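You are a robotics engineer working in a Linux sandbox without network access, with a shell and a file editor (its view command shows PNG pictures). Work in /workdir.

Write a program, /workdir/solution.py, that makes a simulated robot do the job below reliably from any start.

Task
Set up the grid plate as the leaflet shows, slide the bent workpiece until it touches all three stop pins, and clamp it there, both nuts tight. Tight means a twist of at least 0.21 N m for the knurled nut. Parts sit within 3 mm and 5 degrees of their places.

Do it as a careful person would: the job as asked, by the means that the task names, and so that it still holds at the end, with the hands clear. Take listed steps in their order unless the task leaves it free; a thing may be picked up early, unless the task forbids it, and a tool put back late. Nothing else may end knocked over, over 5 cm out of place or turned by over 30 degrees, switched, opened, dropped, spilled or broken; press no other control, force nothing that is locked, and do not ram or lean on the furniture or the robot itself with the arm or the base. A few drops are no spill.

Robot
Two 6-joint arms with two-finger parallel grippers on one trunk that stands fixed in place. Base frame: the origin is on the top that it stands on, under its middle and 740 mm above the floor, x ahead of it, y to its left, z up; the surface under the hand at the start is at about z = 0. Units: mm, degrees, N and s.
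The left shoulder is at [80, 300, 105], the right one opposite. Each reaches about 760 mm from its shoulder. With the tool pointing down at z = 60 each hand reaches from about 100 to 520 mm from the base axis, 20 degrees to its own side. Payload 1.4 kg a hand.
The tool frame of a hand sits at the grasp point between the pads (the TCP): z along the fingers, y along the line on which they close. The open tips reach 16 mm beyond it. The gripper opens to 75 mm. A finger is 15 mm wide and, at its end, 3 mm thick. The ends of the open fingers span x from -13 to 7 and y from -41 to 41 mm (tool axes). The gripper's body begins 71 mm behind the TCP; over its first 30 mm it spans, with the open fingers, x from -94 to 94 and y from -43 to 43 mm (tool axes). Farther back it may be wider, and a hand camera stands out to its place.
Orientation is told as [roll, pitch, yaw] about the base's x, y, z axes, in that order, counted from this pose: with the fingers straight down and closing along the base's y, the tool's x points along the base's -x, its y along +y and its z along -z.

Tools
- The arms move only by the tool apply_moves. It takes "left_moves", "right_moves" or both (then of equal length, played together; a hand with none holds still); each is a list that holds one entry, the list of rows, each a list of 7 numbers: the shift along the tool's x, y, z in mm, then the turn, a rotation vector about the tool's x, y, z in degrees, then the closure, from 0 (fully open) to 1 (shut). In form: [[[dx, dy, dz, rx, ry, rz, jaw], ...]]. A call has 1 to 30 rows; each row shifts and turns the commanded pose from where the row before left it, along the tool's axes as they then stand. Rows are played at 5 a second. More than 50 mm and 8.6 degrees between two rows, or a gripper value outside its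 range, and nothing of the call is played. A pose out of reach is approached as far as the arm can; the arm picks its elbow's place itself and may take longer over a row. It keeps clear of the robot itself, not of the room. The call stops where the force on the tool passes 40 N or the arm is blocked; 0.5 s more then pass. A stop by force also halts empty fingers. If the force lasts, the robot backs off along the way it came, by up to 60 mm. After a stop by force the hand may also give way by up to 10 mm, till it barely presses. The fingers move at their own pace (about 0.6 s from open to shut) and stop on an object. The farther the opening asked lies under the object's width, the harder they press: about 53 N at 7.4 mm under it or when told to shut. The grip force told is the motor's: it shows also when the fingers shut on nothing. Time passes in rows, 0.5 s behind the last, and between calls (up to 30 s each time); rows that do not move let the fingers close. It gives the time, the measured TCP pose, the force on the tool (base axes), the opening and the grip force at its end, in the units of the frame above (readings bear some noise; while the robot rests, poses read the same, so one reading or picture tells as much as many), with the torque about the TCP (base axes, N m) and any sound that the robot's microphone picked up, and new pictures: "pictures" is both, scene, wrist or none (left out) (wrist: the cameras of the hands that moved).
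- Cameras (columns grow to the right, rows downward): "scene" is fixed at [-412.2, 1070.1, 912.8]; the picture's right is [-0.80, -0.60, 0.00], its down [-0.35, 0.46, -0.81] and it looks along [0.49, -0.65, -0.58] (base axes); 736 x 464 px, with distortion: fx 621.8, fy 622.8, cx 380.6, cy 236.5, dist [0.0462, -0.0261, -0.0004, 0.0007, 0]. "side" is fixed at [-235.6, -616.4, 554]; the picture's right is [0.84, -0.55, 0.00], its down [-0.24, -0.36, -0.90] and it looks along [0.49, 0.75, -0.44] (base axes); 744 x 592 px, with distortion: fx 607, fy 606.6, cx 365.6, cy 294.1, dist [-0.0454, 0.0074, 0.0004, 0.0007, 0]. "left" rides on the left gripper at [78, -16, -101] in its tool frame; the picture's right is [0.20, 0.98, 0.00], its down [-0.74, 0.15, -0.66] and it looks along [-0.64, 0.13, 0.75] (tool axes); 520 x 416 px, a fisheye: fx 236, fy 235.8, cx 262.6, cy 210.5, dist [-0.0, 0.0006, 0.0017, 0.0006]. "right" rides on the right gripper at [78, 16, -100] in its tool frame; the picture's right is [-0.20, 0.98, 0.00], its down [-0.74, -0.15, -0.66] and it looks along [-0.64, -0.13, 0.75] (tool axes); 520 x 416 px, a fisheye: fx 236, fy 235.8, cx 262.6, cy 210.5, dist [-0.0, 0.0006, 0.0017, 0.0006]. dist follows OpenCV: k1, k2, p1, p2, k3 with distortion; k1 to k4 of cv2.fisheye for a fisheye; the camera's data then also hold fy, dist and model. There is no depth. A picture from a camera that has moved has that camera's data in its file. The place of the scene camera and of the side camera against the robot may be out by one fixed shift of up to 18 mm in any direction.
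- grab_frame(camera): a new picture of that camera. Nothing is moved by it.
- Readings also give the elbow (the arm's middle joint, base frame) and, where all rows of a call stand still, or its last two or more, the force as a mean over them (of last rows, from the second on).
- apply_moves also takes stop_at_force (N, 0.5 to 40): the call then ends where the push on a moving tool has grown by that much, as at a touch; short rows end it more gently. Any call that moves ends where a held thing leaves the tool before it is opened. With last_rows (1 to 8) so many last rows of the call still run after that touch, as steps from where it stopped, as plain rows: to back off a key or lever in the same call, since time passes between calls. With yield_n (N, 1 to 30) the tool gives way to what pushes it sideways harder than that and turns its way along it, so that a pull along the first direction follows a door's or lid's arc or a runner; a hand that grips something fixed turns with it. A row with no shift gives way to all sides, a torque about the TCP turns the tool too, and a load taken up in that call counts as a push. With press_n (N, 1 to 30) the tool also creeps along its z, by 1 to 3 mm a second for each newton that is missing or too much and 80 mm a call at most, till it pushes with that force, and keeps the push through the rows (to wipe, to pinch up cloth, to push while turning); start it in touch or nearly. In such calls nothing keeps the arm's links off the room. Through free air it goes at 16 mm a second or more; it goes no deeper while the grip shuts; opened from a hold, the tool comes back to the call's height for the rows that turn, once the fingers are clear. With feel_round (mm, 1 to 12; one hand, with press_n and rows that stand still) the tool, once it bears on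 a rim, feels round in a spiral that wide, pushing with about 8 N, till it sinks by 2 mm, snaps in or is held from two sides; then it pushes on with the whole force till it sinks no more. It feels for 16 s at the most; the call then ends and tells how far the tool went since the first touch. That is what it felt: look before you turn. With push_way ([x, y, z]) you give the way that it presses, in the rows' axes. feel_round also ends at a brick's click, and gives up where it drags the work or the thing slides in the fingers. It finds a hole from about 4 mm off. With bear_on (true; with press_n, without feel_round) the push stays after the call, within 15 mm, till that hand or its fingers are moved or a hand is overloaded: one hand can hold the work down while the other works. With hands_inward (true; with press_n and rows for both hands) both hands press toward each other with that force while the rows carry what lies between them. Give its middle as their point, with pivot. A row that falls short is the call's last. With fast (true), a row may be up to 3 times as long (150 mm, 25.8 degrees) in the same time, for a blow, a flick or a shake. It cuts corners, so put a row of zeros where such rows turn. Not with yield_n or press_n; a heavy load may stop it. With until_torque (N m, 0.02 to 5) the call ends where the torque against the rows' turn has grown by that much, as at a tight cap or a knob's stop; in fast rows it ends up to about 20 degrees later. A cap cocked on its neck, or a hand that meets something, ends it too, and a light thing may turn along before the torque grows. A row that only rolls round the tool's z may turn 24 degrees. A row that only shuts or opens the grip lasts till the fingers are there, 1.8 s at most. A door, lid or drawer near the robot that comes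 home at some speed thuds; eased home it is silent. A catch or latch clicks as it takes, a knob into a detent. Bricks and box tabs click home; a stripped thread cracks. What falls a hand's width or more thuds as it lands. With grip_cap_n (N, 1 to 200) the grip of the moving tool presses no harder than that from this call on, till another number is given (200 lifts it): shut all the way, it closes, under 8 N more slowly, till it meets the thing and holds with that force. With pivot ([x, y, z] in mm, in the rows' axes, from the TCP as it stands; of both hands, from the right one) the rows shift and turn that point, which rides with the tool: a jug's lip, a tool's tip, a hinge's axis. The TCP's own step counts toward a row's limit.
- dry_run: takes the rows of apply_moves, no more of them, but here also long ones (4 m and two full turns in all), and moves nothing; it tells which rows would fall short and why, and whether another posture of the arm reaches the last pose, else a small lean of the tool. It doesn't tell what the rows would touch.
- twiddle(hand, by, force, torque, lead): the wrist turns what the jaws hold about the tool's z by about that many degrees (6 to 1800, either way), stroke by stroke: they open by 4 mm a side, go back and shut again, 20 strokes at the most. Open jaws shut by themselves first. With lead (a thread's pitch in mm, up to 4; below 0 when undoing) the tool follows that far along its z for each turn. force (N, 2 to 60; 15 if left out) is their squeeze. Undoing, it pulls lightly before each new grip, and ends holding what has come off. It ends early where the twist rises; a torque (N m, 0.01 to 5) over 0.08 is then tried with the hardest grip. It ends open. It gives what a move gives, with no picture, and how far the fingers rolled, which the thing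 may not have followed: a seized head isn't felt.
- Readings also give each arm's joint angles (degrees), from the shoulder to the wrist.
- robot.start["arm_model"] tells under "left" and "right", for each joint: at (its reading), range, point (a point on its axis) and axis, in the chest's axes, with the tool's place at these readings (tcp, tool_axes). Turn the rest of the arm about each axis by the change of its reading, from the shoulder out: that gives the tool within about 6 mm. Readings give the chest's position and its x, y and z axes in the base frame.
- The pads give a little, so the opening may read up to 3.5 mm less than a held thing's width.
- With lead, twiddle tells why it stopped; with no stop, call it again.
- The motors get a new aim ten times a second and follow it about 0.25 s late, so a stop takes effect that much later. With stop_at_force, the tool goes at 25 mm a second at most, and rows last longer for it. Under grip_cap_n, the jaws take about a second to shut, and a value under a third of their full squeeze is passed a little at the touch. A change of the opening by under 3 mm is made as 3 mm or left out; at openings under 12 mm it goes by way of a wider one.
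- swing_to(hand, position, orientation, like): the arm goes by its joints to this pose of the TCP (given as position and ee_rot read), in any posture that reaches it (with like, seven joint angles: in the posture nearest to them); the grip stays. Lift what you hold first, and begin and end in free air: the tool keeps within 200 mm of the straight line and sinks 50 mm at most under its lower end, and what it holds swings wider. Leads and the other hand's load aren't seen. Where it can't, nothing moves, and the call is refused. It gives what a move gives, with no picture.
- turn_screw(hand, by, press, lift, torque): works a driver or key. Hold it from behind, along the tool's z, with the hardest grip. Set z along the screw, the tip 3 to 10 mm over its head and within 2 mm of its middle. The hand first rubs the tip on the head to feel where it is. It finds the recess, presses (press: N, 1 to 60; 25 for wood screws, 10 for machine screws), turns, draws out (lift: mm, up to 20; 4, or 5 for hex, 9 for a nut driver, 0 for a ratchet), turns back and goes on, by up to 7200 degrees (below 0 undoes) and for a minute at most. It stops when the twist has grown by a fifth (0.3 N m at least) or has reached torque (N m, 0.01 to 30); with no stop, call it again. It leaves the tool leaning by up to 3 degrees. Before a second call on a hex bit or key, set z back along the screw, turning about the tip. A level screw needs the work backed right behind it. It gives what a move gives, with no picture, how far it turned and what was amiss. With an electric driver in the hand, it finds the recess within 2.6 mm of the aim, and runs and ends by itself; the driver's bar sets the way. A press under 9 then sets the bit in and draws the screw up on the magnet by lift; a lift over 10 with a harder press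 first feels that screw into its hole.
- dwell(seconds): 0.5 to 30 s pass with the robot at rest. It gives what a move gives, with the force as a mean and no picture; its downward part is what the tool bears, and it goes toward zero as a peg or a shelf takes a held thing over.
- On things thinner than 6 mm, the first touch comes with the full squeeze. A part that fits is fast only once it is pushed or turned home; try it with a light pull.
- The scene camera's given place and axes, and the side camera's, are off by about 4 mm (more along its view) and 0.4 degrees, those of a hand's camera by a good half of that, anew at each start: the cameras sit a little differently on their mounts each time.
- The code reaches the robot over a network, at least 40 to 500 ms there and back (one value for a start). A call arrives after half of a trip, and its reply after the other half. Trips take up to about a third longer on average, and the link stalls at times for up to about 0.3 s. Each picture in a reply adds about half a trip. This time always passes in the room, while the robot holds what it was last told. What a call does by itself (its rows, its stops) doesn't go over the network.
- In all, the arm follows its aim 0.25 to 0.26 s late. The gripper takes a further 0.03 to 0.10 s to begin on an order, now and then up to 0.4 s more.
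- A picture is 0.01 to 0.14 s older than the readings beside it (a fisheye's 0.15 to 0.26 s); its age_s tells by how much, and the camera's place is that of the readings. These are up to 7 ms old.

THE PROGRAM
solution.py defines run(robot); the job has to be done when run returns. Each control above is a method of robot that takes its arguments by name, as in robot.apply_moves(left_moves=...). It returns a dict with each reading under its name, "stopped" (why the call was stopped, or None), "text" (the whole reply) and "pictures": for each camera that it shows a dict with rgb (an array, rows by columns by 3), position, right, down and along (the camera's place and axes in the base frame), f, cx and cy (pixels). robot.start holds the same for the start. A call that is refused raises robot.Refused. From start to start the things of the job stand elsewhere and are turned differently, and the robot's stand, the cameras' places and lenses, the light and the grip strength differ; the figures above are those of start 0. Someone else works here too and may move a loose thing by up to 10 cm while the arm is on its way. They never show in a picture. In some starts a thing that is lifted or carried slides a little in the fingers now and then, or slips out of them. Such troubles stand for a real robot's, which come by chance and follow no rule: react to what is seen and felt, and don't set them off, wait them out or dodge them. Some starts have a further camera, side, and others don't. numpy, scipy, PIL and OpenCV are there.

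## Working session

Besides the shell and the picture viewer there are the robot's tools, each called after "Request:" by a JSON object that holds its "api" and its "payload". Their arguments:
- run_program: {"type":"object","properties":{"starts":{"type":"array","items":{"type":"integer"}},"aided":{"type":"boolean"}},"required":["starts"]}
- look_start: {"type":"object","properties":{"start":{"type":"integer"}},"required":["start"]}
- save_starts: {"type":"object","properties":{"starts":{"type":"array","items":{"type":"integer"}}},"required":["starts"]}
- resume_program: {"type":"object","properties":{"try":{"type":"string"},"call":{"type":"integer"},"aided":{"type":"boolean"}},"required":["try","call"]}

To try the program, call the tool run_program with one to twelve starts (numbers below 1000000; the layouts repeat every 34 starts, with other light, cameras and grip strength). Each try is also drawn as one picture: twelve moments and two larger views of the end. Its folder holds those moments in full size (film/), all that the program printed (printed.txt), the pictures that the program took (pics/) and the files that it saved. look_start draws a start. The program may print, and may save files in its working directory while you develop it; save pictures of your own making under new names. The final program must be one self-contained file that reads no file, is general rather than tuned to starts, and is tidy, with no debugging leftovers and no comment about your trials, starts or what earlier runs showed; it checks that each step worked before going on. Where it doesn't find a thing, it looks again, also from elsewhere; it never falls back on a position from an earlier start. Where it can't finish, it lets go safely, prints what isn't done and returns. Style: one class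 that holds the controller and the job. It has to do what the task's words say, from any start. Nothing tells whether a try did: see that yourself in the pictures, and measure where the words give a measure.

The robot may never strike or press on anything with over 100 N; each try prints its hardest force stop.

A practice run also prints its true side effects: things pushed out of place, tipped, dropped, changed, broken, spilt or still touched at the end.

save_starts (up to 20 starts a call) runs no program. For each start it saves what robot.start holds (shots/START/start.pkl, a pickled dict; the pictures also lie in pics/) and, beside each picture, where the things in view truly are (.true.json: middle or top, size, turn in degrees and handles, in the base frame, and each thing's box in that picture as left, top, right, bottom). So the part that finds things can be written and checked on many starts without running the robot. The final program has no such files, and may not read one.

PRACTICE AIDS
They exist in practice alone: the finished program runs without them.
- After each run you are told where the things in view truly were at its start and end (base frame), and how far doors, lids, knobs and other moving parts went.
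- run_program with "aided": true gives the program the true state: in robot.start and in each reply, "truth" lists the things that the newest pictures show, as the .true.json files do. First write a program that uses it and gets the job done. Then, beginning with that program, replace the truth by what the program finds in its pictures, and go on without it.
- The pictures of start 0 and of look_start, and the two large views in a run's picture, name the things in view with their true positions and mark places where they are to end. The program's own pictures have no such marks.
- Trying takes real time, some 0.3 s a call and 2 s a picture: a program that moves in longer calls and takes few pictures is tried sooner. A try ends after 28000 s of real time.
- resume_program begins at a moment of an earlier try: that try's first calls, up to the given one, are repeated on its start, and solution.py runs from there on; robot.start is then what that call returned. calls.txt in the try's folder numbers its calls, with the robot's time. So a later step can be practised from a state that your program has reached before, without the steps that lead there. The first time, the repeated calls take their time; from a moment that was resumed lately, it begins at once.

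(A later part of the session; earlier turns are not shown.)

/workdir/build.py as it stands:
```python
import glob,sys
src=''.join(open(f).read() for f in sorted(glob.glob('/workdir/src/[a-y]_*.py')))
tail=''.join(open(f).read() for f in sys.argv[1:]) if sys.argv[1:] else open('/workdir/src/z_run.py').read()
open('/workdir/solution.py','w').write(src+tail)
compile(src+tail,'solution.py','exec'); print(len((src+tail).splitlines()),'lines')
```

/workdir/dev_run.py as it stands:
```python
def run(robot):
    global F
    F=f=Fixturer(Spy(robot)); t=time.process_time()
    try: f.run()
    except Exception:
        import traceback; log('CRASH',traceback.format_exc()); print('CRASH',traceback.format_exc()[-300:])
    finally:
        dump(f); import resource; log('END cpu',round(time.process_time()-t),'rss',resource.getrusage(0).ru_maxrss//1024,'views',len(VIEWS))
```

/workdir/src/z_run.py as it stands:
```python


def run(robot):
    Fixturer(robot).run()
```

```bash
cd /workdir && grep -c OK runs/032_start0/log.txt; grep -n OK runs/032_start0/log.txt | head -30; head -14 runs/032_start0/log.txt
```

```text
31
1:OK  [1 1 1 1] right [135.  11.  40. -24.  -2.   5.] [35. 30. 27. 26.] [0.36, -0.3, -0.88] [ 0. 17.  6.]
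3:OK  [1 1 1 1] right [135.  17.  37. -21.  -2.   5.] [40. 37. 34. 32.] [0.43, -0.36, -0.83] [ 0. 17.  6.]
4:OK  [1 1 1 1] right [129.   5.  43. -27.   1.   1.] [29. 25. 19. 21.] [0.24, -0.29, -0.93] [ 0. 17.  6.]
5:OK  [1 1 1 1] right [130.  11.  40. -24.   0.   1.] [21. 27. 28. 28.] [0.3, -0.36, -0.88] [ 0. 17.  6.]
6:OK  [1 1 1 1] right [135.   8.  40. -26.  -1.   5.] [40. 36. 32. 33.] [0.29, -0.24, -0.93] [ 0. 35.  6.]
8:OK  [1 1 1 1] right [136.  14.  36. -23.  -1.   4.] [46. 43. 40. 39.] [0.36, -0.3, -0.88] [ 0. 35.  6.]
9:OK  [1 1 1 1] right [140.  10.  41. -24.  -4.   9.] [33. 29. 25. 24.] [0.41, -0.23, -0.88] [-0. 17.  6.]
10:OK  [1 1 1 1] right [130.  18.  36. -20.   0.   1.] [21. 27. 34. 29.] [0.36, -0.43, -0.83] [ 0. 17.  6.]
11:OK  [1 1 1 1] right [131.   8.  39. -26.   1.  -1.] [26. 32. 33. 34.] [0.24, -0.29, -0.93] [ 0. 35.  6.]
12:OK  [1 1 1 1] right [131.   1.  43. -29.   1.  -1.] [34. 28. 21. 23.] [0.18, -0.21, -0.96] [ 0. 35.  5.]
13:OK  [1 1 1 1] right [140.   7.  40. -26.  -3.  10.] [39. 34. 30. 31.] [0.32, -0.19, -0.93] [-0. 35.  6.]
15:OK  [1 1 1 1] right [125.   5.  43. -27.   2.  -4.] [12. 17. 17. 18.] [0.19, -0.32, -0.93] [ 0. 17.  6.]
16:OK  [1 1 1 1] right [140.  17.  37. -21.  -5.   8.] [38. 35. 32. 31.] [0.48, -0.28, -0.83] [-0. 17.  6.]
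17:OK  [1 1 1 1] right [136.  20.  32. -19.  -2.   4.] [49. 48. 46. 44.] [0.43, -0.36, -0.83] [ 0. 35.  6.]
20:OK  [1 1 1 1] right [141.  13.  37. -23.  -4.   9.] [44. 41. 38. 37.] [0.41, -0.23, -0.88] [-0. 35.  6.]
22:OK  [1 1 1 1] right [135.  23.  33. -17.  -2.   4.] [44. 41. 39. 37.] [0.49, -0.41, -0.77] [ 0. 17.  8.]
23:OK  [1 1 1 1] right [131.  14.  36. -23.   1.  -0.] [22. 29. 36. 32.] [0.3, -0.36, -0.88] [ 0. 35.  6.]
25:OK  [1 1 1 1] right [131.  20.  32. -19.   1.  -0.] [27. 31. 35. 34.] [0.36, -0.43, -0.83] [ 0. 35.  6.]
26:OK  [1 1 1 1] right [127.   1.  44. -29.   3.  -6.] [18. 25. 18. 20.] [0.14, -0.24, -0.96] [ 0. 35.  5.]
29:OK  [1 1 1 1] right [141.  20.  33. -20.  -4.   8.] [48. 46. 44. 42.] [0.48, -0.28, -0.83] [-0. 35.  6.]
34:OK  [1 1 1 1] right [130.  23.  33. -17.   0.   1.] [22. 26. 31. 30.] [0.41, -0.49, -0.77] [ 0. 17.  8.]
38:OK  [1 1 1 1] right [141.  22.  34. -18.  -5.   7.] [42. 40. 37. 35.] [0.56, -0.32, -0.77] [-0. 17.  8.]
40:OK  [1 1 1 1] right [140.  13.  42. -22.  -5.   9.] [28. 23. 18. 18.] [0.48, -0.28, -0.83] [-0. -0.  6.]
46:OK  [1 1 1 1] right [144.   6.  41. -27.  -5.  15.] [37. 32. 28. 29.] [0.35, -0.13, -0.93] [-0. 35.  6.]
47:OK  [1 1 1 1] right [127.  -5.  47. -33.   2.  -7.] [20.  9.  5.  5.] [0.09, -0.15, -0.98] [ 0. 35.  5.]
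52:OK  [1 1 1 1] right [126.   8.  40. -26.   3.  -6.] [ 8. 14. 20. 17.] [0.19, -0.32, -0.93] [ 0. 35.  6.]
62:OK  [1 1 1 1] right [124.  11.  40. -24.   3.  -3.] [-3.  4. 12.  9.] [0.23, -0.41, -0.88] [ 0. 17.  6.]
64:OK  [1 1 1 1] right [140.  20.  39. -19.  -6.   8.] [32. 29. 25. 24.] [0.56, -0.32, -0.77] [-0. -0.  8.]
101:OK  [1 1 1 1] right [128. -12.  51. -35.   1.  -8.] [13. -7. -8. -8.] [0.03, -0.06, -1.0] [ 0. 35.  5.]
105:OK  [1 1 1 1] right [126.  14.  36. -23.   4.  -5.] [-2.  6. 13.  9.] [0.23, -0.41, -0.88] [ 0. 35.  6.]
OK  [1 1 1 1] right [135.  11.  40. -24.  -2.   5.] [35. 30. 27. 26.] [0.36, -0.3, -0.88] [ 0. 17.  6.]
no  [1 1 0 1] right [134.   4.  44. -27.  -1.   6.] [28. 23. 17. 19.] [0.29, -0.24, -0.93] [ 0. 17.  6.]
OK  [1 1 1 1] right [135.  17.  37. -21.  -2.   5.] [40. 37. 34. 32.] [0.43, -0.36, -0.83] [ 0. 17.  6.]
OK  [1 1 1 1] right [129.   5.  43. -27.   1.   1.] [29. 25. 19. 21.] [0.24, -0.29, -0.93] [ 0. 17.  6.]
OK  [1 1 1 1] right [130.  11.  40. -24.   0.   1.] [21. 27. 28. 28.] [0.3, -0.36, -0.88] [ 0. 17.  6.]
OK  [1 1 1 1] right [135.   8.  40. -26.  -1.   5.] [40. 36. 32. 33.] [0.29, -0.24, -0.93] [ 0. 35.  6.]
no  [1 1 0 1] right [135.   1.  43. -29.  -1.   5.] [33. 26. 20. 21.] [0.21, -0.18, -0.96] [ 0. 35.  5.]
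OK  [1 1 1 1] right [136.  14.  36. -23.  -1.   4.] [46. 43. 40. 39.] [0.36, -0.3, -0.88] [ 0. 35.  6.]
OK  [1 1 1 1] right [140.  10.  41. -24.  -4.   9.] [33. 29. 25. 24.] [0.41, -0.23, -0.88] [-0. 17.  6.]
OK  [1 1 1 1] right [130.  18.  36. -20.   0.   1.] [21. 27. 34. 29.] [0.36, -0.43, -0.83] [ 0. 17.  6.]
OK  [1 1 1 1] right [131.   8.  39. -26.   1.  -1.] [26. 32. 33. 34.] [0.24, -0.29, -0.93] [ 0. 35.  6.]
OK  [1 1 1 1] right [131.   1.  43. -29.   1.  -1.] [34. 28. 21. 23.] [0.18, -0.21, -0.96] [ 0. 35.  5.]
OK  [1 1 1 1] right [140.   7.  40. -26.  -3.  10.] [39. 34. 30. 31.] [0.32, -0.19, -0.93] [-0. 35.  6.]
no  [1 1 0 1] right [139.   4.  44. -27.  -3.  10.] [27. 21. 15. 17.] [0.32, -0.19, -0.93] [-0. 17.  6.]
```

```bash
cd /workdir && grep -n "PINCH\|plan strap\|GO FAILED" runs/030_start41/log.txt | cut -c1-230 | head -20; cat st.sh lg.sh; cat exp_cal.py | cut -c1-300
```

```text
292:615s #334 plan strap  None barred [2, 12] 2.5cpu
293:615s #454 PINCH strap None 2.3cpu
295:632s #456 plan strap  right cost 11.8 stop None [ 453.5 -406.4    0. ] axis [-0. -0.  1.] toolz [ 0.  -0.1 -1. ] q [ -5.  32.   1. -33.  -7.  99.] skew 15 barred [44, 90] 0.5cpu
300:642s #463 plan strap held right cost 3.9 stop C1 [177.9 -30.7  39. ] axis [0. 0. 1.] toolz [-0.1 -0.  -1. ] q [ 54.  18.  12. -24.   7. -53.] skew 0 barred [44, 90] 0.0cpu
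315:670s #478 plan strap  None barred [44, 90] 1.1cpu
316:684s #494 PINCH strap None 1.1cpu
318:698s #497 plan strap  None barred [54, 94] 1.2cpu
319:698s #497 PINCH strap None 0.2cpu
321:701s #499 plan strap  None barred [54, 94] 1.2cpu
322:701s #499 PINCH strap None 0.2cpu
324:704s #501 plan strap  None barred [54, 94] 1.2cpu
325:704s #501 PINCH strap None 0.2cpu
327:707s #503 plan strap  None barred [54, 94] 1.2cpu
328:707s #503 PINCH strap None 0.2cpu
330:710s #505 plan strap  None barred [54, 94] 1.2cpu
331:710s #505 PINCH strap None 0.2cpu
333:714s #507 plan strap  None barred [54, 94] 1.2cpu
334:714s #507 PINCH strap None 0.2cpu
336:717s #509 plan strap  None barred [54, 94] 1.0cpu
337:717s #509 PINCH strap None 0.2cpu
#!/bin/bash
# st.sh RUNPREFIX : short event list of each start
for d in runs/$1_start*; do echo "--- $d"; grep -E "FAIL|DROP|PINCH|ASIDE|DRAG|gaps|END|CRASH|Error|out of reach|force on the tool|thud|crack|=== inst" $d/log.txt | sed 's/  */ /g; s/\[ /[/g; s/ toolz.*//; s/apply_moves | //' | cut -c1-110 | awk '{if($3=="==="){printf "[%s %s %s] ",$1,$5,$6} else {print ""; printf "%s",$0" "}}' | head -${N:-30}; echo; done
#!/bin/bash
# lg.sh RUN from_s to_s [exclude]   (only the best fit of each call is shown)
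awk -v a="$2" -v b="$3" '{t=$1+0} t>=a&&t<=b' runs/$1/log.txt | grep -v "${4:-plate_in\|  glide  \|settle\|held None}" | sed 's/  */ /g; s/\[ /[/g; s/ \]/]/g; s/[0-9.]*cpu//; s/ barred \[0, 0\]//' | awk '$3=="fit"{q=substr($6,3)+0; if(v!=$2&&l!=""){print l; l=""} if(l==""||q>bq){bq=q;l=$0}; v=$2; next} {if(l!=""&&$3!="identify")print l; l=""; print} END{if(l!="")print l}' | cut -c1-${W:-170}

def restore(f):
    f.plate=np.array([[0.0050367134770048505, 0.9999873156782293, 0.0, 258.1377365075863], [-0.9999873156782293, 0.0050367134770048505, 0.0, -70.31765917057906], [0.0, 0.0, 1.0, 22.0], [0.0, 0.0, 0.0, 1.0]])
    for a,(e,m,g) in zip(f.arms,[[[-0.35650671387571464, 0.3435784275521708, -0.5109162402505184, 3.6866241614874493, 1.6812291087981743, -1.066342649597685, -1.4589785190093132, 0.7102036455556893, 3.041928797225897, 0.13078208155888166, 0.0229029359944283, -0.07156513778454021, -1.4156010017028615
        a.errors,a.mount,a.gains=np.array(e),np.array(m),np.array(g,np.float32); a.base=base_error(a.side,a.errors); a.sightings=[]
    f.ground=~f.ground; f.clear=~f.clear
GIVEN={'left': [[0.20403021865350962, -0.7384593863612922, -0.6426891974905947, 78.43304242248092], [0.9789643615003897, 0.1534562093938373, 0.1344617815983744, -16.40087997263072], [-0.0006699166629077389, -0.6566040865646348, 0.7542351256195154, -100.33722635431307], [0.0, 0.0, 0.0, 1.0]], 'right'
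def new_arm(self,name):
    start=self.robot.start; q=joints_for(SIDE[name],read_pose(start,name)); mount=np.array(GIVEN[name])
    return Record(name=name, side=SIDE[name], q=q, aim=q.copy(), slack=0.0, jaw=1-start[name+"_width"]/75, force=np.zeros(3), width=start[name + "_width"], given_mount=mount, mount=mount, errors=ERROR_MEAN.copy(), base=np.eye(4), sightings=[], failures=[], barred=[], trail=[], held=None)
Fixturer.new_arm=new_arm
```

```bash
cd /workdir && python build.py dev_log.py dev_run.py && python lint.py | grep -v "unused local"
```

```text
2180 lines
2109 lines; longest 147
```

Request:
{"api": "run_program", "payload": {"starts": [75,69,4,8,9,14]}}

```text
start 75: the program ran to its end; ended at 987 s after 592 calls; force stops 0; side effects: none; picture: runs/033_start75/film.png
truly, at the start (base frame, mm): rest pad middle [413.0, 243.0, 15.0], turned 163.0 degrees; rest pad middle [58.0, -68.0, 15.0], turned 149.0 degrees; rest pad middle [348.0, 420.0, 15.0], turned 0.0 degrees; stop pin middle [161.0, 112.0, 28.0], turned -40.0 degrees; stop pin middle [431.0, -71.0, 28.0], turned 74.0 degrees; stop pin middle [429.0, 86.0, 28.0], turned 124.0 degrees; bent steel workpiece middle [264.0, -356.0, 17.0], turned 135.0 degrees; spacer sleeve middle [134.0, 58.0, 9.0], turned 165.0 degrees; clamp strap middle [456.0, -389.0, 5.0], turned -12.0 degrees; spacer sleeve middle [145.0, -492.0, 9.0], turned 159.0 degrees; clamp strap middle [-20.0, -212.0, 5.0], turned 59.0 degrees; knurled nut middle [118.0, -149.0, 9.0], turned -124.0 degrees; knurled nut middle [57.0, -458.0, 9.0], turned 180.0 degrees; leaflet middle [590.0, -119.0, 133.0], turned -91.0 degrees; rubber mallet middle [630.0, 370.0, 29.0], turned -82.0 degrees; parts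 bin middle [590.0, -570.0, 63.0], turned -87.0 degrees
truly, at the end (base frame, mm): rest pad middle [260.0, -110.0, 23.0], turned 85.0 degrees; rest pad middle [220.0, -70.0, 23.0], turned 107.0 degrees; stop pin middle [301.0, -110.0, 36.0], turned -84.0 degrees; stop pin middle [260.0, 11.0, 36.0], turned 103.0 degrees; stop pin middle [301.0, -30.0, 36.0], turned 123.0 degrees; bent steel workpiece middle [248.0, -67.0, 54.0], turned -90.0 degrees; spacer sleeve middle [180.0, -30.0, 31.0], turned -46.0 degrees; clamp strap middle [197.0, -29.0, 44.0], turned -91.0 degrees; spacer sleeve middle [180.0, -110.0, 31.0], turned -141.0 degrees; clamp strap middle [-20.0, -212.0, 5.0], turned 59.0 degrees; knurled nut middle [118.0, -149.0, 9.0], turned -124.0 degrees; knurled nut middle [57.0, -458.0, 9.0], turned 180.0 degrees; parts bin middle [590.0, -570.0, 63.0], turned -87.0 degrees
Not done: the strap could not be put at E1. Not in place: strap at E1, nut at C1, nut at E1. The workpiece is not clamped.

start 69: the program ran to its end; ended at 1642 s after 916 calls; force stops 0; side effects: none; picture: runs/033_start69/film.png
truly, at the start (base frame, mm): rest pad middle [343.0, 701.0, 15.0], turned -95.0 degrees; rest pad middle [333.0, 452.0, 15.0], turned -34.0 degrees; rest pad middle [123.0, 479.0, 15.0], turned 110.0 degrees; stop pin middle [183.0, 704.0, 28.0], turned -130.0 degrees; stop pin middle [438.0, 615.0, 28.0], turned -137.0 degrees; stop pin middle [152.0, 315.0, 28.0], turned -48.0 degrees; bent steel workpiece middle [487.0, 9.0, 17.0], turned 8.0 degrees; spacer sleeve middle [462.0, 317.0, 9.0], turned -136.0 degrees; clamp strap middle [284.0, -36.0, 5.0], turned -7.0 degrees; spacer sleeve middle [63.0, -78.0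, 9.0], turned -88.0 degrees; clamp strap middle [320.0, -200.0, 5.0], turned -161.0 degrees; knurled nut middle [36.0, 102.0, 9.0], turned -74.0 degrees; knurled nut middle [141.0, 236.0, 9.0], turned 104.0 degrees; leaflet middle [605.0, 321.0, 133.0], turned -93.0 degrees; parts bin middle [640.0, -220.0, 63.0], turned -87.0 degrees
truly, at the end (base frame, mm): rest pad middle [310.0, 240.0, 23.0], turned -169.0 degrees; rest pad middle [270.0, 280.0, 23.0], turned -50.0 degrees; rest pad middle [310.0, 320.0, 23.0], turned 35.0 degrees; stop pin middle [350.0, 240.0, 36.0], turned 140.0 degrees; stop pin middle [351.0, 320.0, 36.0], turned 178.0 degrees; stop pin middle [310.0, 361.0, 36.0], turned -92.0 degrees; bent steel workpiece middle [298.0, 283.0, 54.0], turned -90.0 degrees; spacer sleeve middle [230.0, 320.0, 31.0], turned 118.0 degrees; clamp strap middle [246.0, 239.0, 44.0], turned -91.0 degrees; spacer sleeve middle [230.0, 240.0, 31.0], turned 39.0 degrees; clamp strap middle [247.0, 320.0, 44.0], turned -90.0 degrees; knurled nut middle [230.0, 240.0, 58.0], turned -98.0 degrees; knurled nut middle [230.0, 320.0, 58.0], turned 97.0 degrees
The workpiece is clamped against its three pins and both nuts are tight.

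start 4: the program ran to its end; ended at 1165 s after 515 calls; force stops 0; side effects: none; picture: runs/033_start4/film.png
truly, at the start (base frame, mm): rest pad middle [480.0, -14.0, 15.0], turned -120.0 degrees; rest pad middle [118.0, 116.0, 15.0], turned -119.0 degrees; rest pad middle [154.0, 375.0, 15.0], turned -110.0 degrees; stop pin middle [210.0, 193.0, 28.0], turned -63.0 degrees; stop pin middle [135.0, 318.0, 28.0], turned 20.0 degrees; stop pin middle [448.0, 183.0, 28.0], turned 179.0 degrees; bent steel workpiece middle [419.0, -359.0, 17.0], turned -111.0 degrees; spacer sleeve middle [131.0, -127.0, 9.0], turned 155.0 degrees; clamp strap middle [93.0, -33.0, 5.0], turned -99.0 degrees; spacer sleeve middle [399.0, -206.0, 9.0], turned -66.0 degrees; clamp strap middle [311.0, -238.0, 5.0], turned -97.0 degrees; knurled nut middle [446.0, -76.0, 9.0], turned 53.0 degrees; knurled nut middle [272.0, -383.0, 9.0], turned -138.0 degrees; leaflet middle [614.0, -127.0, 133.0], turned -90.0 degrees; rubber mallet middle [680.0, 420.0, 29.0], turned -82.0 degrees; parts bin middle [640.0, -520.0, 63.0], turned -87.0 degrees
truly, at the end (base frame, mm): rest pad middle [310.0, -60.0, 23.0], turned -105.0 degrees; rest pad middle [270.0, -20.0, 23.0], turned -103.0 degrees; rest pad middle [310.0, 20.0, 23.0], turned 11.0 degrees; stop pin middle [351.0, 20.0, 36.0], turned -107.0 degrees; stop pin middle [350.0, -60.0, 36.0], turned -162.0 degrees; stop pin middle [310.0, 60.0, 36.0], turned 133.0 degrees; bent steel workpiece middle [298.0, -18.0, 54.0], turned -90.0 degrees; spacer sleeve middle [230.0, 20.0, 31.0], turned 79.0 degrees; clamp strap middle [247.0, -59.0, 44.0], turned -90.0 degrees; spacer sleeve middle [230.0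, -60.0, 31.0], turned -80.0 degrees; clamp strap middle [247.0, 21.0, 44.0], turned -90.0 degrees; knurled nut middle [230.0, -60.0, 58.0], turned 139.0 degrees; knurled nut middle [230.0, 20.0, 58.0], turned -145.0 degrees
The workpiece is clamped against its three pins and both nuts are tight.

start 8: the program ran to its end; ended at 1077 s after 510 calls; force stops 0; side effects: none; picture: runs/033_start8/film.png
truly, at the start (base frame, mm): rest pad middle [440.0, 343.0, 15.0], turned 91.0 degrees; rest pad middle [192.0, 370.0, 15.0], turned 116.0 degrees; rest pad middle [434.0, 92.0, 15.0], turned 129.0 degrees; stop pin middle [410.0, 401.0, 28.0], turned -159.0 degrees; stop pin middle [235.0, 475.0, 28.0], turned -22.0 degrees; stop pin middle [136.0, 206.0, 28.0], turned -15.0 degrees; bent steel workpiece middle [472.0, -234.0, 17.0], turned -27.0 degrees; spacer sleeve middle [441.0, -76.0, 9.0], turned -119.0 degrees; clamp strap middle [282.0, -217.0, 5.0], turned 109.0 degrees; spacer sleeve middle [147.0, -232.0, 9.0], turned 5.0 degrees; clamp strap middle [366.0, -357.0, 5.0], turned 127.0 degrees; knurled nut middle [139.0, 153.0, 9.0], turned 16.0 degrees; knurled nut middle [270.0, -117.0, 9.0], turned 60.0 degrees; leaflet middle [605.0, 88.0, 133.0], turned -79.0 degrees; parts bin middle [640.0, -420.0, 63.0], turned -87.0 degrees; rubber mallet middle [680.0, 520.0, 29.0], turned -82.0 degrees
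truly, at the end (base frame, mm): rest pad middle [310.0, 120.0, 23.0], turned 46.0 degrees; rest pad middle [310.0, 40.0, 23.0], turned 116.0 degrees; rest pad middle [270.0, 80.0, 23.0], turned 99.0 degrees; stop pin middle [351.0, 40.0, 36.0], turned 154.0 degrees; stop pin middle [310.0, 161.0, 36.0], turned -126.0 degrees; stop pin middle [351.0, 120.0, 36.0], turned -46.0 degrees; bent steel workpiece middle [298.0, 83.0, 54.0], turned -90.0 degrees; spacer sleeve middle [230.0, 40.0, 31.0], turned -134.0 degrees; clamp strap middle [247.0, 40.0, 44.0], turned -90.0 degrees; spacer sleeve middle [230.0, 120.0, 31.0], turned 139.0 degrees; clamp strap middle [247.0, 121.0, 44.0], turned -90.0 degrees; knurled nut middle [230.0, 120.0, 58.0], turned 110.0 degrees; knurled nut middle [230.0, 40.0, 58.0], turned -4.0 degrees
The workpiece is clamped against its three pins and both nuts are tight.

start 9: the program ran to its end; ended at 1285 s after 583 calls; force stops 0; side effects: none; picture: runs/033_start9/film.png
truly, at the start (base frame, mm): rest pad middle [277.0, 362.0, 15.0], turned 53.0 degrees; rest pad middle [134.0, 297.0, 15.0], turned -146.0 degrees; rest pad middle [432.0, 219.0, 15.0], turned -7.0 degrees; stop pin middle [474.0, 308.0, 28.0], turned -95.0 degrees; stop pin middle [232.0, 420.0, 28.0], turned 150.0 degrees; stop pin middle [475.0, 515.0, 28.0], turned 111.0 degrees; bent steel workpiece middle [139.0, -86.0, 17.0], turned 82.0 degrees; spacer sleeve middle [386.0, -233.0, 9.0], turned 148.0 degrees; clamp strap middle [260.0, -41.0, 5.0], turned 101.0 degrees; spacer sleeve middle [494.0, -211.0, 9.0], turned -174.0 degrees; clamp strap middle [296.0, -105.0, 5.0], turned 169.0 degrees; knurled nut middle [414.0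, -90.0, 9.0], turned -78.0 degrees; knurled nut middle [255.0, -177.0, 9.0], turned 8.0 degrees; parts bin middle [640.0, -320.0, 63.0], turned -87.0 degrees; leaflet middle [606.0, 43.0, 133.0], turned -90.0 degrees; rubber mallet middle [680.0, 620.0, 29.0], turned -82.0 degrees
truly, at the end (base frame, mm): rest pad middle [310.0, 220.0, 23.0], turned 128.0 degrees; rest pad middle [310.0, 140.0, 23.0], turned -37.0 degrees; stop pin middle [310.0, 260.0, 36.0], turned -152.0 degrees; stop pin middle [350.0, 140.0, 36.0], turned 90.0 degrees; stop pin middle [350.0, 220.0, 36.0], turned 65.0 degrees; bent steel workpiece middle [297.0, 183.0, 54.0], turned -90.0 degrees; spacer sleeve middle [230.0, 221.0, 31.0], turned -172.0 degrees; clamp strap middle [246.0, 221.0, 44.0], turned -90.0 degrees; spacer sleeve middle [230.0, 140.0, 31.0], turned -114.0 degrees; clamp strap middle [246.0, 140.0, 44.0], turned -90.0 degrees; knurled nut middle [230.0, 140.0, 58.0], turned 7.0 degrees; knurled nut middle [230.0, 220.0, 58.0], turned 85.0 degrees
The workpiece is clamped against its three pins and both nuts are tight.

start 14: the program ran to its end; ended at 1560 s after 804 calls; force stops 0; side effects: none; picture: runs/033_start14/film.png
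truly, at the start (base frame, mm): rest pad middle [342.0, 268.0, 15.0], turned 105.0 degrees; rest pad middle [142.0, 244.0, 15.0], turned -147.0 degrees; rest pad middle [198.0, 249.0, 15.0], turned 160.0 degrees; stop pin middle [150.0, 415.0, 28.0], turned -127.0 degrees; stop pin middle [465.0, 63.0, 28.0], turned 110.0 degrees; stop pin middle [431.0, 231.0, 28.0], turned -20.0 degrees; bent steel workpiece middle [306.0, -329.0, 17.0], turned -88.0 degrees; spacer sleeve middle [161.0, -214.0, 9.0], turned -43.0 degrees; clamp strap middle [383.0, -160.0, 5.0], turned -131.0 degrees; spacer sleeve middle [145.0, 95.0, 9.0], turned 35.0 degrees; clamp strap middle [137.0, -10.0, 5.0], turned 131.0 degrees; knurled nut middle [167.0, -296.0, 9.0], turned 67.0 degrees; knurled nut middle [301.0, -131.0, 9.0], turned 61.0 degrees; parts bin middle [640.0, -420.0, 63.0], turned -87.0 degrees; leaflet middle [620.0, 97.0, 133.0], turned -81.0 degrees; rubber mallet middle [680.0, 520.0, 29.0], turned -82.0 degrees
truly, at the end (base frame, mm): rest pad middle [270.0, 80.0, 23.0], turned 150.0 degrees; rest pad middle [310.0, 120.0, 23.0], turned -147.0 degrees; rest pad middle [310.0, 40.0, 23.0], turned -156.0 degrees; stop pin middle [351.0, 120.0, 36.0], turned 81.0 degrees; stop pin middle [310.0, 161.0, 36.0], turned 82.0 degrees; stop pin middle [351.0, 40.0, 36.0], turned -33.0 degrees; bent steel workpiece middle [298.0, 83.0, 54.0], turned -90.0 degrees; spacer sleeve middle [229.0, 40.0, 31.0], turned 136.0 degrees; clamp strap middle [247.0, 40.0, 44.0], turned -90.0 degrees; spacer sleeve middle [230.0, 120.0, 31.0], turned 109.0 degrees; clamp strap middle [246.0, 120.0, 44.0], turned -90.0 degrees; knurled nut middle [230.0, 40.0, 58.0], turned 112.0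 degrees; knurled nut middle [230.0, 120.0, 58.0], turned -172.0 degrees
The workpiece is clamped against its three pins and both nuts are tight.
```

```bash
cd /workdir; N=28 ./st.sh 033
```

```text
--- runs/033_start14

176s #88 PUT FAILED C3 grip [-14.3 1.1 28.9] 
183s #90 PUT FAILED C3 grip [-6.8 0.3 30.4] [197s pad C3] [239s pad E3] [268s pad D2] [295s pin B3] [331s pin C4] [356s pin E4] 
384s #214 PUT FAILED D3 grip [5.7 44.2 31. ] [395s workpiece D3] 
435s #244 gaps [-0.56, -1.12, -1.3] [466s sleeve C1] [505s sleeve E1] [556s strap C1] [594s strap E1] [632s nut C1] 
690s #401 GO FAILED right [57.9 29.2 -16.1 -12.2 1.3 -57.2] [69.8 3.3 17.6 -26.9 1.2 -14.2] 
692s #403 PUT FAILED E1 grip [0.5 -0. 23. ] 
696s #405 DROPPED [144.3 -43.8 168.2] 
713s #412 INSPECT FAILED sleeve 0.18 [266.2 594.2 9.4] t90 y30 
874s #513 SEAT FAILED nut 10 lean 1 (0.3,0.1>-4.0) (-1.1,-0.0>-3.9) (0.7,-2.0>-3.9) (2.1,1.4>2.5) (-3.8,-0.3>2 
874s #513 PUT FAILED E1 grip [-1.7 -0.1 24.3] [887s nut E1] 
891s #524 gaps [-0.46, -1.15, -1.2] 
1268s #648 gaps [1.02, -0.02, -0.0] 
1269s #650 gaps [0.58, -0.8, -1.0] 
1320s #670 gaps [0.55, 0.54, 0.54] 
1348s #688 gaps [-0.7, -1.05, -1.39] 
1430s #735 gaps [0.55, -0.3, -0.62] 
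1431s #737 gaps [0.59, -0.51, -0.78] 
1482s #757 gaps [-0.79, -0.68, -1.06] 
1554s #801 gaps [0.61, 0.08, -0.12] 
1556s #803 gaps [-0.83, -0.51, -0.93] 
1560s #804 END cpu 122 rss 503 views 136 
--- runs/033_start4
[197s pad C3] [243s pad E3] [285s pad D2] [316s pin B3] [351s pin C4] [437s pin E4] [481s workpiece D3] 
513s #261 gaps [-0.19, -0.75, -0.45] [552s sleeve C1] [597s sleeve E1] [645s strap C1] [678s strap E1] [720s nut C1] [756s nut E1] 
760s #397 gaps [-0.15, -0.6, -0.26] 
1156s #513 gaps [-0.19, -0.66, -0.33] 
1165s #515 END cpu 91 rss 491 views 87 
--- runs/033_start69
[203s pad C3] [236s pad E3] [355s pad D2] 
370s #212 PINCH pin left cost 3.9 w 14 
424s #228 ASIDE [236.1 392.7 96.7] [452s pin B3] [486s pin C4] [520s pin E4] [565s workpiece D3] 
599s #327 gaps [-0.5, -0.59, -0.59] [637s sleeve C1] [689s sleeve E1] [767s strap C1] [808s strap E1] 
835s #585 PINCH nut right cost 6.0 w 49 
897s #602 ASIDE [127.9 61.6 64.4] [946s nut C1] 
1222s #773 SEAT FAILED nut 10 lean 0 (0.2,-0.0>-4.3) (-0.4,1.1>-4.3) (0.3,-1.6>-4.3) (1.4,2.1>2.4) (-2.8,-0.7> 
1222s #773 PUT FAILED E1 grip [-1.2 -0.2 22.8] [1239s nut E1] 
1243s #788 gaps [-0.44, -0.81, -0.22] 
1638s #915 gaps [-0.63, -0.66, -0.13] 
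1642s #916 END cpu 147 rss 536 views 123 
--- runs/033_start75
[181s pad C3] 
332s #148 SEAT FAILED pad 10 lean 53 (0.2,0.2>-2.1) (-1.1,1.0>-2.6) (-0.3,-0.9>-1.9) (1.8,1.9>-1.5) (-3.6,-0.4 
332s #148 PUT FAILED E3 grip [17.8 -0. 27. ] [357s pad E3] [452s pad D2] [483s pin B3] [520s pin C4] [562s pin E4] 
566s #273 INSPECT FAILED workpiece 0.86 [266.1 -359.1 1. ] t0 y135 
574s #277 INSPECT FAILED workpiece 0.77 [263.9 -354.1 1. ] t0 y135 [614s workpiece D3] 
644s #315 gaps [-0.66, -1.22, -0.86] [714s sleeve C1] [750s sleeve E1] 
777s #405 PINCH strap left cost 7.1 w 59 
793s #409 left hand out of reach, approached as far as the arm can: row 4 (row 4: the arm would meet the robot 
794s #409 glide out of reach [7.4 -1.7 47.4] F [1.5 2.1 8.1] w 74.9 [839s strap C1] 
869s #557 PINCH strap None 3.4cpu 
918s #565 PINCH strap None 1.2cpu 
932s #568 PINCH strap None 0.6cpu 
935s #570 PINCH strap None 0.5cpu 
939s #572 PINCH strap None 0.3cpu 
942s #574 PINCH strap None 0.5cpu 
946s #576 PINCH strap None 0.5cpu 
950s #578 PINCH strap None 0.4cpu 
953s #580 PINCH strap None 0.5cpu 
957s #582 PINCH strap None 0.5cpu 
961s #584 PINCH strap None 0.6cpu 
965s #586 PINCH strap None 0.4cpu 
968s #588 PINCH strap None 0.5cpu 
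972s #590 PINCH strap None 0.5cpu 
987s #592 END cpu 148 rss 487 views 98 
--- runs/033_start8
[175s pad C3] [206s pad E3] [234s pad D2] [267s pin B3] [304s pin C4] [335s pin E4] [381s workpiece D3] 
410s #244 gaps [-0.9, -0.8, -0.83] [461s sleeve C1] [495s sleeve E1] [541s strap C1] [582s strap E1] [628s nut C1] [666s nut E1] 
680s #392 gaps [-0.66, -1.03, -1.09] 
1073s #509 gaps [-1.22, -0.56, -0.66] 
1077s #510 END cpu 86 rss 504 views 86 
--- runs/033_start9
[188s pad C3] [219s pad E3] [361s pad D2] [397s pin B3] [426s pin C4] [454s pin E4] [518s workpiece D3] 
550s #276 gaps [-0.42, -0.56, -0.38] [588s sleeve C1] [629s sleeve E1] [678s strap C1] [721s strap E1] [805s nut C1] [884s nut E1] 
886s #456 gaps [-0.51, -0.4, -0.38] 
1281s #582 gaps [-0.31, -0.21, 0.03] 
1284s #583 END cpu 114 rss 507 views 101 
```

```bash
cd /workdir && W=200 ./lg.sh 033_start14 1255 1560 "settle\|glide" | head -80; cat show.py; cat dev_off.py
```

```text
1258s #640 apply_moves | left joints allow a turn about the tool's z of: [240.0, -10.0] stopped in row 2 (left hand): the torque grew by the amount asked; the commanded pose is now the measured one
1262s #643 twist_tight True h 0.0 T [-0.04, -0.22, -0.08]
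1265s #645 tighten
1265s #646 plate_in False
1265s #646 fit v108 nut q=0.89 [-0. -1.3 2.2 -1. -0.1 0. 0.1] at [228.3 120.1 62.2]
1265s #646 offset 108 [1.5 0. 2.2 0.1 -1. 0.]
1265s #646 sits nut
1268s #648 plate_in False
1268s #648 fit v109 workpiece q=0.98 [-1.2 -1.5 0.6 0.3 -0.7 -0. -0.1] at [295.2 82.2 37.8]
1268s #648 offset 109 [1.5 -1.2 0.6 0.7 0.3 -0.]
1268s #648 gaps [1.02, -0.02, -0.0]
1269s #650 plate_in False
1269s #650 fit v110 workpiece q=1.00 [0.9 0.4 0.3 -0.1 -0.2 0.1 -0.1] at [296.1 82.6 38.1]
1269s #650 offset 110 [-0.4 0.9 0.3 0.2 -0.1 0.1]
1269s #650 gaps [0.58, -0.8, -1.0]
1269s #650 free_turn left [157.5] 30
1269s #650 free_turn right [45.] 1
1279s #653 plate_in [-0. 0.6 1.1 0.2 -0.2 0.]
1293s #659 free_turn left [150.] 30
1293s #659 free_turn right [-90.] 30
1302s #662 plate_in [0.1 0.6 0.8 0.2 -0.1 0.2]
1320s #670 plate_in False
1320s #670 fit v113 workpiece q=0.94 [-1.4 0.1 -1.3 -0. -0.1 -0.1 -0.1] at [294.7 82.6 36.7]
1320s #670 offset 113 [-0.1 -1.4 -1.3 0.1 -0. -0.1]
1320s #670 gaps [0.55, 0.54, 0.54]
1320s #670 plan workpiece left cost 5.2 stop None [294.7 82.7 35.7] axis [-0. -0. 1.] toolz [0. 0. -1.] q [-45. 24. 1. -25. -0. -45.] skew 0 barred [30, 14] 
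1326s #672 fit v114 workpiece q=0.94 [1.4 1.2 0.6 0.1 0.8 0.2 -0.] at [296.1 83.8 37.4]
1332s #675 grasp True w 1.8 [-1.5 -44. 27.1]
1332s #676 plate_in [0.7 -1. -0.5 0.1 0. 0.]
1332s #676 fit v115 workpiece q=0.86 [-1.5 0.1 0.1 -0.2 -0.2 0. -0.1] at [295.5 82.7 37.2]
1348s #688 plate_in [-1.1 -0.4 0.4 0.1 0.1 0.1]
1348s #688 fit v116 workpiece q=0.93 [-0.6 -0.2 -1. -0.1 -1.1 0.2 0.] at [296. 84.8 37.7]
1348s #688 offset 116 [0.2 -0.6 -1. 1.1 -0.1 0.2]
1348s #688 gaps [-0.7, -1.05, -1.39]
1348s #688 free_turn left [157.5] 30
1348s #688 free_turn right [45.] 1
1356s #691 plate_in False
1360s #694 apply_moves | left joints allow a turn about the tool's z of: [30.0, -210.0] stopped in row 30 (left hand): the torque grew by the amount asked; the commanded pose is now the measured one
1372s #699 twist_tight True h 0.0 T [-0.15, -0.05, -0.13]
1376s #701 tighten
1376s #702 plate_in [-0.4 0.7 1.2 0.4 -0.2 0.2]
1376s #702 fit v118 nut q=0.88 [-0.2 -0.5 -0.3 -0.7 -0. -0.1 0.3] at [228.5 121.2 60.3]
1376s #702 offset 118 [0.6 -0.2 -0.3 0. -0.7 -0.1]
1376s #702 sits nut
1376s #702 free_turn left [150.] 30
1376s #702 free_turn right [-90.] 30
1385s #705 plate_in [0.6 0.2 0.5 0.1 0.2 0.2]
1389s #708 apply_moves | left joints allow a turn about the tool's z of: [30.0, -220.0] stopped in row 30 (left hand): the torque grew by the amount asked; the commanded pose is now the measured one
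1400s #712 twist_tight False h 0.0 T [-0.27, -0.14, -0.08]
1407s #716 apply_moves | left joints allow a turn about the tool's z of: [240.0, 0.0] stopped in row 2 (left hand): the torque grew by the amount asked; the commanded pose is now the measured one
1410s #719 twist_tight True h 0.0 T [-0.02, -0.12, -0.16]
1414s #721 tighten
1414s #722 plate_in [0.6 0.2 1.2 0.2 0.2 0.2]
1414s #722 fit v120 nut q=0.81 [-0.1 -0.4 1.9 -0.7 0.2 0.1 0.1] at [228.2 39.9 62.6]
1414s #722 offset 120 [0.5 -0.1 1.8 -0.3 -0.7 0.1]
1414s #722 sits nut
1414s #722 free_turn left [157.5] 30
1414s #722 free_turn right [45.] 1
1416s #724 plate_in False
1420s #727 apply_moves | left joints allow a turn about the tool's z of: [240.0, -10.0] stopped in row 2 (left hand): the torque grew by the amount asked; the commanded pose is now the measured one
1423s #730 twist_tight True h 0.0 T [0.35, 0.44, -0.33]
1427s #732 tighten
1427s #733 plate_in False
1427s #733 fit v122 nut q=0.84 [-0.2 -1.2 2. -0.6 0.1 0.1 0.1] at [228.1 120.2 62.]
1427s #733 offset 122 [1.3 -0.2 2. -0.1 -0.6 0.1]
1427s #733 sits nut
1430s #735 plate_in False
1430s #735 fit v123 workpiece q=0.96 [-0.8 -1.3 0.3 0.1 -0.9 -0. -0.1] at [295.7 82.6 37.6]
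1430s #735 offset 123 [1.3 -0.7 0.3 0.9 0.1 -0.]
1430s #735 gaps [0.55, -0.3, -0.62]
1431s #737 plate_in False
1431s #737 fit v124 workpiece q=0.99 [0.2 -0. 0.5 0.2 -0.2 -0. -0.1] at [295.9 82.6 38.1]
1431s #737 offset 124 [0. 0.2 0.5 0.2 0.2 -0.]
1431s #737 gaps [0.59, -0.51, -0.78]
1431s #737 free_turn left [157.5] 30
1431s #737 free_turn right [45.] 1
1440s #740 plate_in [-0.1 0.8 1. 0.4 -0.2 0.]
1455s #746 free_turn left [150.] 30
1455s #746 free_turn right [-90.] 30
1464s #749 plate_in [0.3 0.5 0.8 0.2 -0.1 0.1]
"""show.py run 61 62f ... : crops round the fitted part (or 'f' full picture) of logged views"""
exec(open('/workdir/dev_off.py').read())
KIND={k.name:k for k in (PAD,PIN,SLEEVE,NUT,STRAP,WORKPIECE)}
run=sorted(glob.glob(f'/workdir/runs/{sys.argv[1]}*'))[0]; L=pickle.load(open(run+'/views.pkl','rb')); ims=[]
for a in sys.argv[2:]:
    n=int(a.rstrip('fc')); d=L[n]; rgb=bright(cv2.imdecode(d['rgb'],1)); v=Record(rgb=rgb,lens=d['lens'],free=np.ones(rgb.shape[:2],bool))
    c,h=np.array([262,170.]),75
    if d['fits']:
        name,a0,a1,q,v.camera=d['fits'][-1]; P=project(v,place(a1,KIND[name].corners)); c=(P.min(0)+P.max(0))/2; h=np.ptp(P,axis=0).max()*.6+22
    if a[-1]=='f': c,h=np.array([262,208.]),240
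    if a[-1]=='c': c,h=np.array([262,170.]),90
    S=400; k=S/2/h; im=cv2.warpAffine(rgb,np.array([[k,0,S/2-k*c[0]],[0,k,S/2-k*c[1]]]),(S,S),flags=cv2.INTER_CUBIC)
    for name,a0,a1,q,v.camera in d['fits'][-1:]:
        for _,_,pix,_ in outline(v,KIND[name],a1):
            for p in (pix-c)*k+S/2: cv2.circle(im,(int(p[0]*8),int(p[1]*8)),7,(255,0,255),-1,cv2.LINE_AA,3)
    cv2.putText(im,f"v{n} {d['hand']} {d['t']:.0f}s "+(f'q{q:.2f}' if d['fits'] else ''),(3,12),0,.45,(255,255,0)); ims.append(im)
save('/workdir/tmp/a.png',tile(ims,min(4,len(ims))))
import pickle,glob,time,sys,json
from dev_util import save,tile,truth
def source(): return ''.join(open(f).read() for f in sorted(glob.glob('/workdir/src/[a-y]_*.py')))
exec(source())
np.set_printoptions(suppress=True,linewidth=180,precision=2)
def offline(run,name='survey.pkl'):
    f=Fixturer(Record(start=pickle.load(open(f'runs/{run}/start.pkl','rb')))); return f,views_of(f,run,name)
def views_of(f,run,name):
    A={a.name:a for a in f.arms}
    return [Record(**{**d,'arm':A[d['hand']],'others':list(zip(f.arms,d['others']))}) for d in pickle.load(open(f'runs/{run}/{name}','rb'))]
def bright(im): 
    im=im.astype(np.float32); return (255*np.clip(im/np.percentile(im,99.5),0,1)**.7).astype(np.uint8)
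def loaded(run,name='views.pkl'):
    f,V=offline(run,name); c=pickle.load(open(f'runs/{run}/cal.pkl','rb')); f.plate=c['plate']
    for a,(e,m,g) in zip(f.arms,c['arms']): a.errors,a.mount,a.gains=e,m,g; a.base=base_error(a.side,e)
    return f,V
def billboard(v,c,size,px=300):
    """picture rectified on the plane through c facing the camera, z up"""
    d=unit(c-v.camera[:3,3]); r=unit(np.cross(d,Z)) if abs(d[2])<.97 else unit(np.cross(d,X)); u=np.cross(r,d); a=np.linspace(-.5,.5,px)*size
    uv=project(v,c+a[None,:,None]*r-a[:,None,None]*u).astype(np.float32)
    im=cv2.remap((v.rgb*v.arm.gains).astype(np.float32),uv,None,cv2.INTER_CUBIC)
    def to(P):
        w=P-v.camera[:3,3]; w=v.camera[:3,3]+w*(((c-v.camera[:3,3])@d)/(w@d))[...,None]-c
        return np.stack([(w@r/size+.5)*(px-1),(.5-w@u/size)*(px-1)],-1)
    return (255*np.clip(im/max(60,np.percentile(im,99.5)),0,1)**.65).astype(np.uint8),to,np.degrees(np.arccos(-d[2]))

def calibrated(run,name='survey.pkl'):
    f,V=offline(run,name)
    for a in f.arms: f.learn_camera(a,[v for v in V if v.arm is a][:6])
    left=[f.develop(v) for v in V]
    for _ in range(2): left=[v for v in left if not f.sight_plate(v)]
    for v in V: v.camera=f.camera(v.arm,v.q,v.slack)
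    return f,V
def overlay(v,kind,at,size=None,px=300,text=''):
    P=np.vstack([c for _,c in kind.pieces]); c=place(at,(P.min(0)+P.max(0))/2); size=size or np.linalg.norm(np.ptp(P,axis=0))*1.05+6
    im,to,off=billboard(v,c,size,px); im=im.copy()
    for col,pts,pix,n in outline(v,kind,at):
        for p in to(pts): cv2.circle(im,(int(p[0]*8),int(p[1]*8)),7,(255,0,255),-1,cv2.LINE_AA,3)
    cv2.putText(im,f'{off:.0f}deg '+text,(3,12),0,.4,(255,255,0)); return im
SHORT={'rest pad':'pad','stop pin':'pin','spacer sleeve':'sleeve','knurled nut':'nut','clamp strap':'strap','bent steel workpiece':'workpiece'}
KIND={k.name:k for k in (PAD,PIN,SLEEVE,NUT,STRAP,WORKPIECE)}
def logged(run):
    run=sorted(glob.glob(f'/workdir/runs/{run}*'))[0]
    f=Fixturer(Record(start=pickle.load(open(run+'/start.pkl','rb')))); c=pickle.load(open(run+'/cal.pkl','rb')); f.plate=c['plate']
    for a,(e,m,g) in zip(f.arms,c['arms']): a.errors,a.mount,a.gains=e,m,g; a.base=base_error(a.side,e)
    A={a.name:a for a in f.arms}; L=pickle.load(open(run+'/views.pkl','rb'))
    def get(n):
        d=L[n]; return f.develop(Record(**{**d,'rgb':cv2.imdecode(d['rgb'],1),'arm':A[d['hand']],'others':list(zip(f.arms,d['others']))}))
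    return f,L,get
def cached(run):
    import os
    p=f'/workdir/runs/{run}/cal.pkl'
    if not os.path.exists(p):
        f,V=calibrated(run); pickle.dump(dict(plate=f.plate,arms=[(a.errors,a.mount,a.gains) for a in f.arms]),open(p,'wb'))
    f,V=loaded(run,'survey.pkl'); return f,[f.develop(v) for v in V]
def all_truth(s):
    T={}
    for c in ('scene','left','right','side'):
        try:
            for t in json.load(open(f'/workdir/shots/{s%34}/pics/000_{c}.true.json'))['things']: T[t['name'],tuple(t['centre'])]=t
        except FileNotFoundError: pass
    return list(T.values())
def draw_map(f):
    im=np.zeros((*f.clear.shape,3),np.uint8); im[f.clear]=(0,60,0); im[~f.clear]=(70,70,70)
    for s,c in zip(f.furniture[::-1],[(255,255,0),(200,80,80),(80,80,255),(255,255,255)]): im[gap(s,CELLS+12*Z)<0]=c
    for p in f.parts:
        for s in part_solids(p): im[np.min([gap(s,CELLS+z*Z) for z in range(1,60,6)],0)<1]=(255,0,255)
    return im.transpose(1,0,2)[::-1,::-1]
def judge(found,s):
    out=[]; T=[t for t in all_truth(s) if t['name'] in SHORT]; used=set()
    for t in T:
        c=[(np.linalg.norm(place(g.at,(g.kind.corners.min(0)+g.kind.corners.max(0))/2)-t['centre']),k) for k,g in enumerate(found) if g.kind.name==SHORT[t['name']]]
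        d,k=min(c,default=(999,0))
        if d>22: out.append(f"MISS:{SHORT[t['name']]}{t['centre']}"); continue
        g=found[k]; used.add(k); tilt=np.degrees(np.arccos(np.clip(g.at[2,2],-1,1))); dy=(heading(g.at[:3,0])-t['yaw']+180)%360-180
        out.append(f"{g.kind.name[:3]} {g.score:.2f}/{d:.0f}"+(f" TILT{tilt:.0f}vs{t['tilt']}" if abs(tilt-t['tilt'])>15 else '')+(f' YAW{dy:.0f}' if g.kind.closing is not None and abs(dy)>15 else ''))
    return ' '.join(out)+' || '+' '.join(f"{g.kind.name[:3]} {g.score:.2f}@{middle(g)[0]:.0f},{middle(g)[1]:.0f}" for k,g in enumerate(found) if k not in used)
def stocked(run,n=None):
    f,L,get=logged(run); t0=[k for k,d in enumerate(L) if d['fits']][0]
    f.take_stock([get(k) for k in range(n or t0)]); return f,L,get
```

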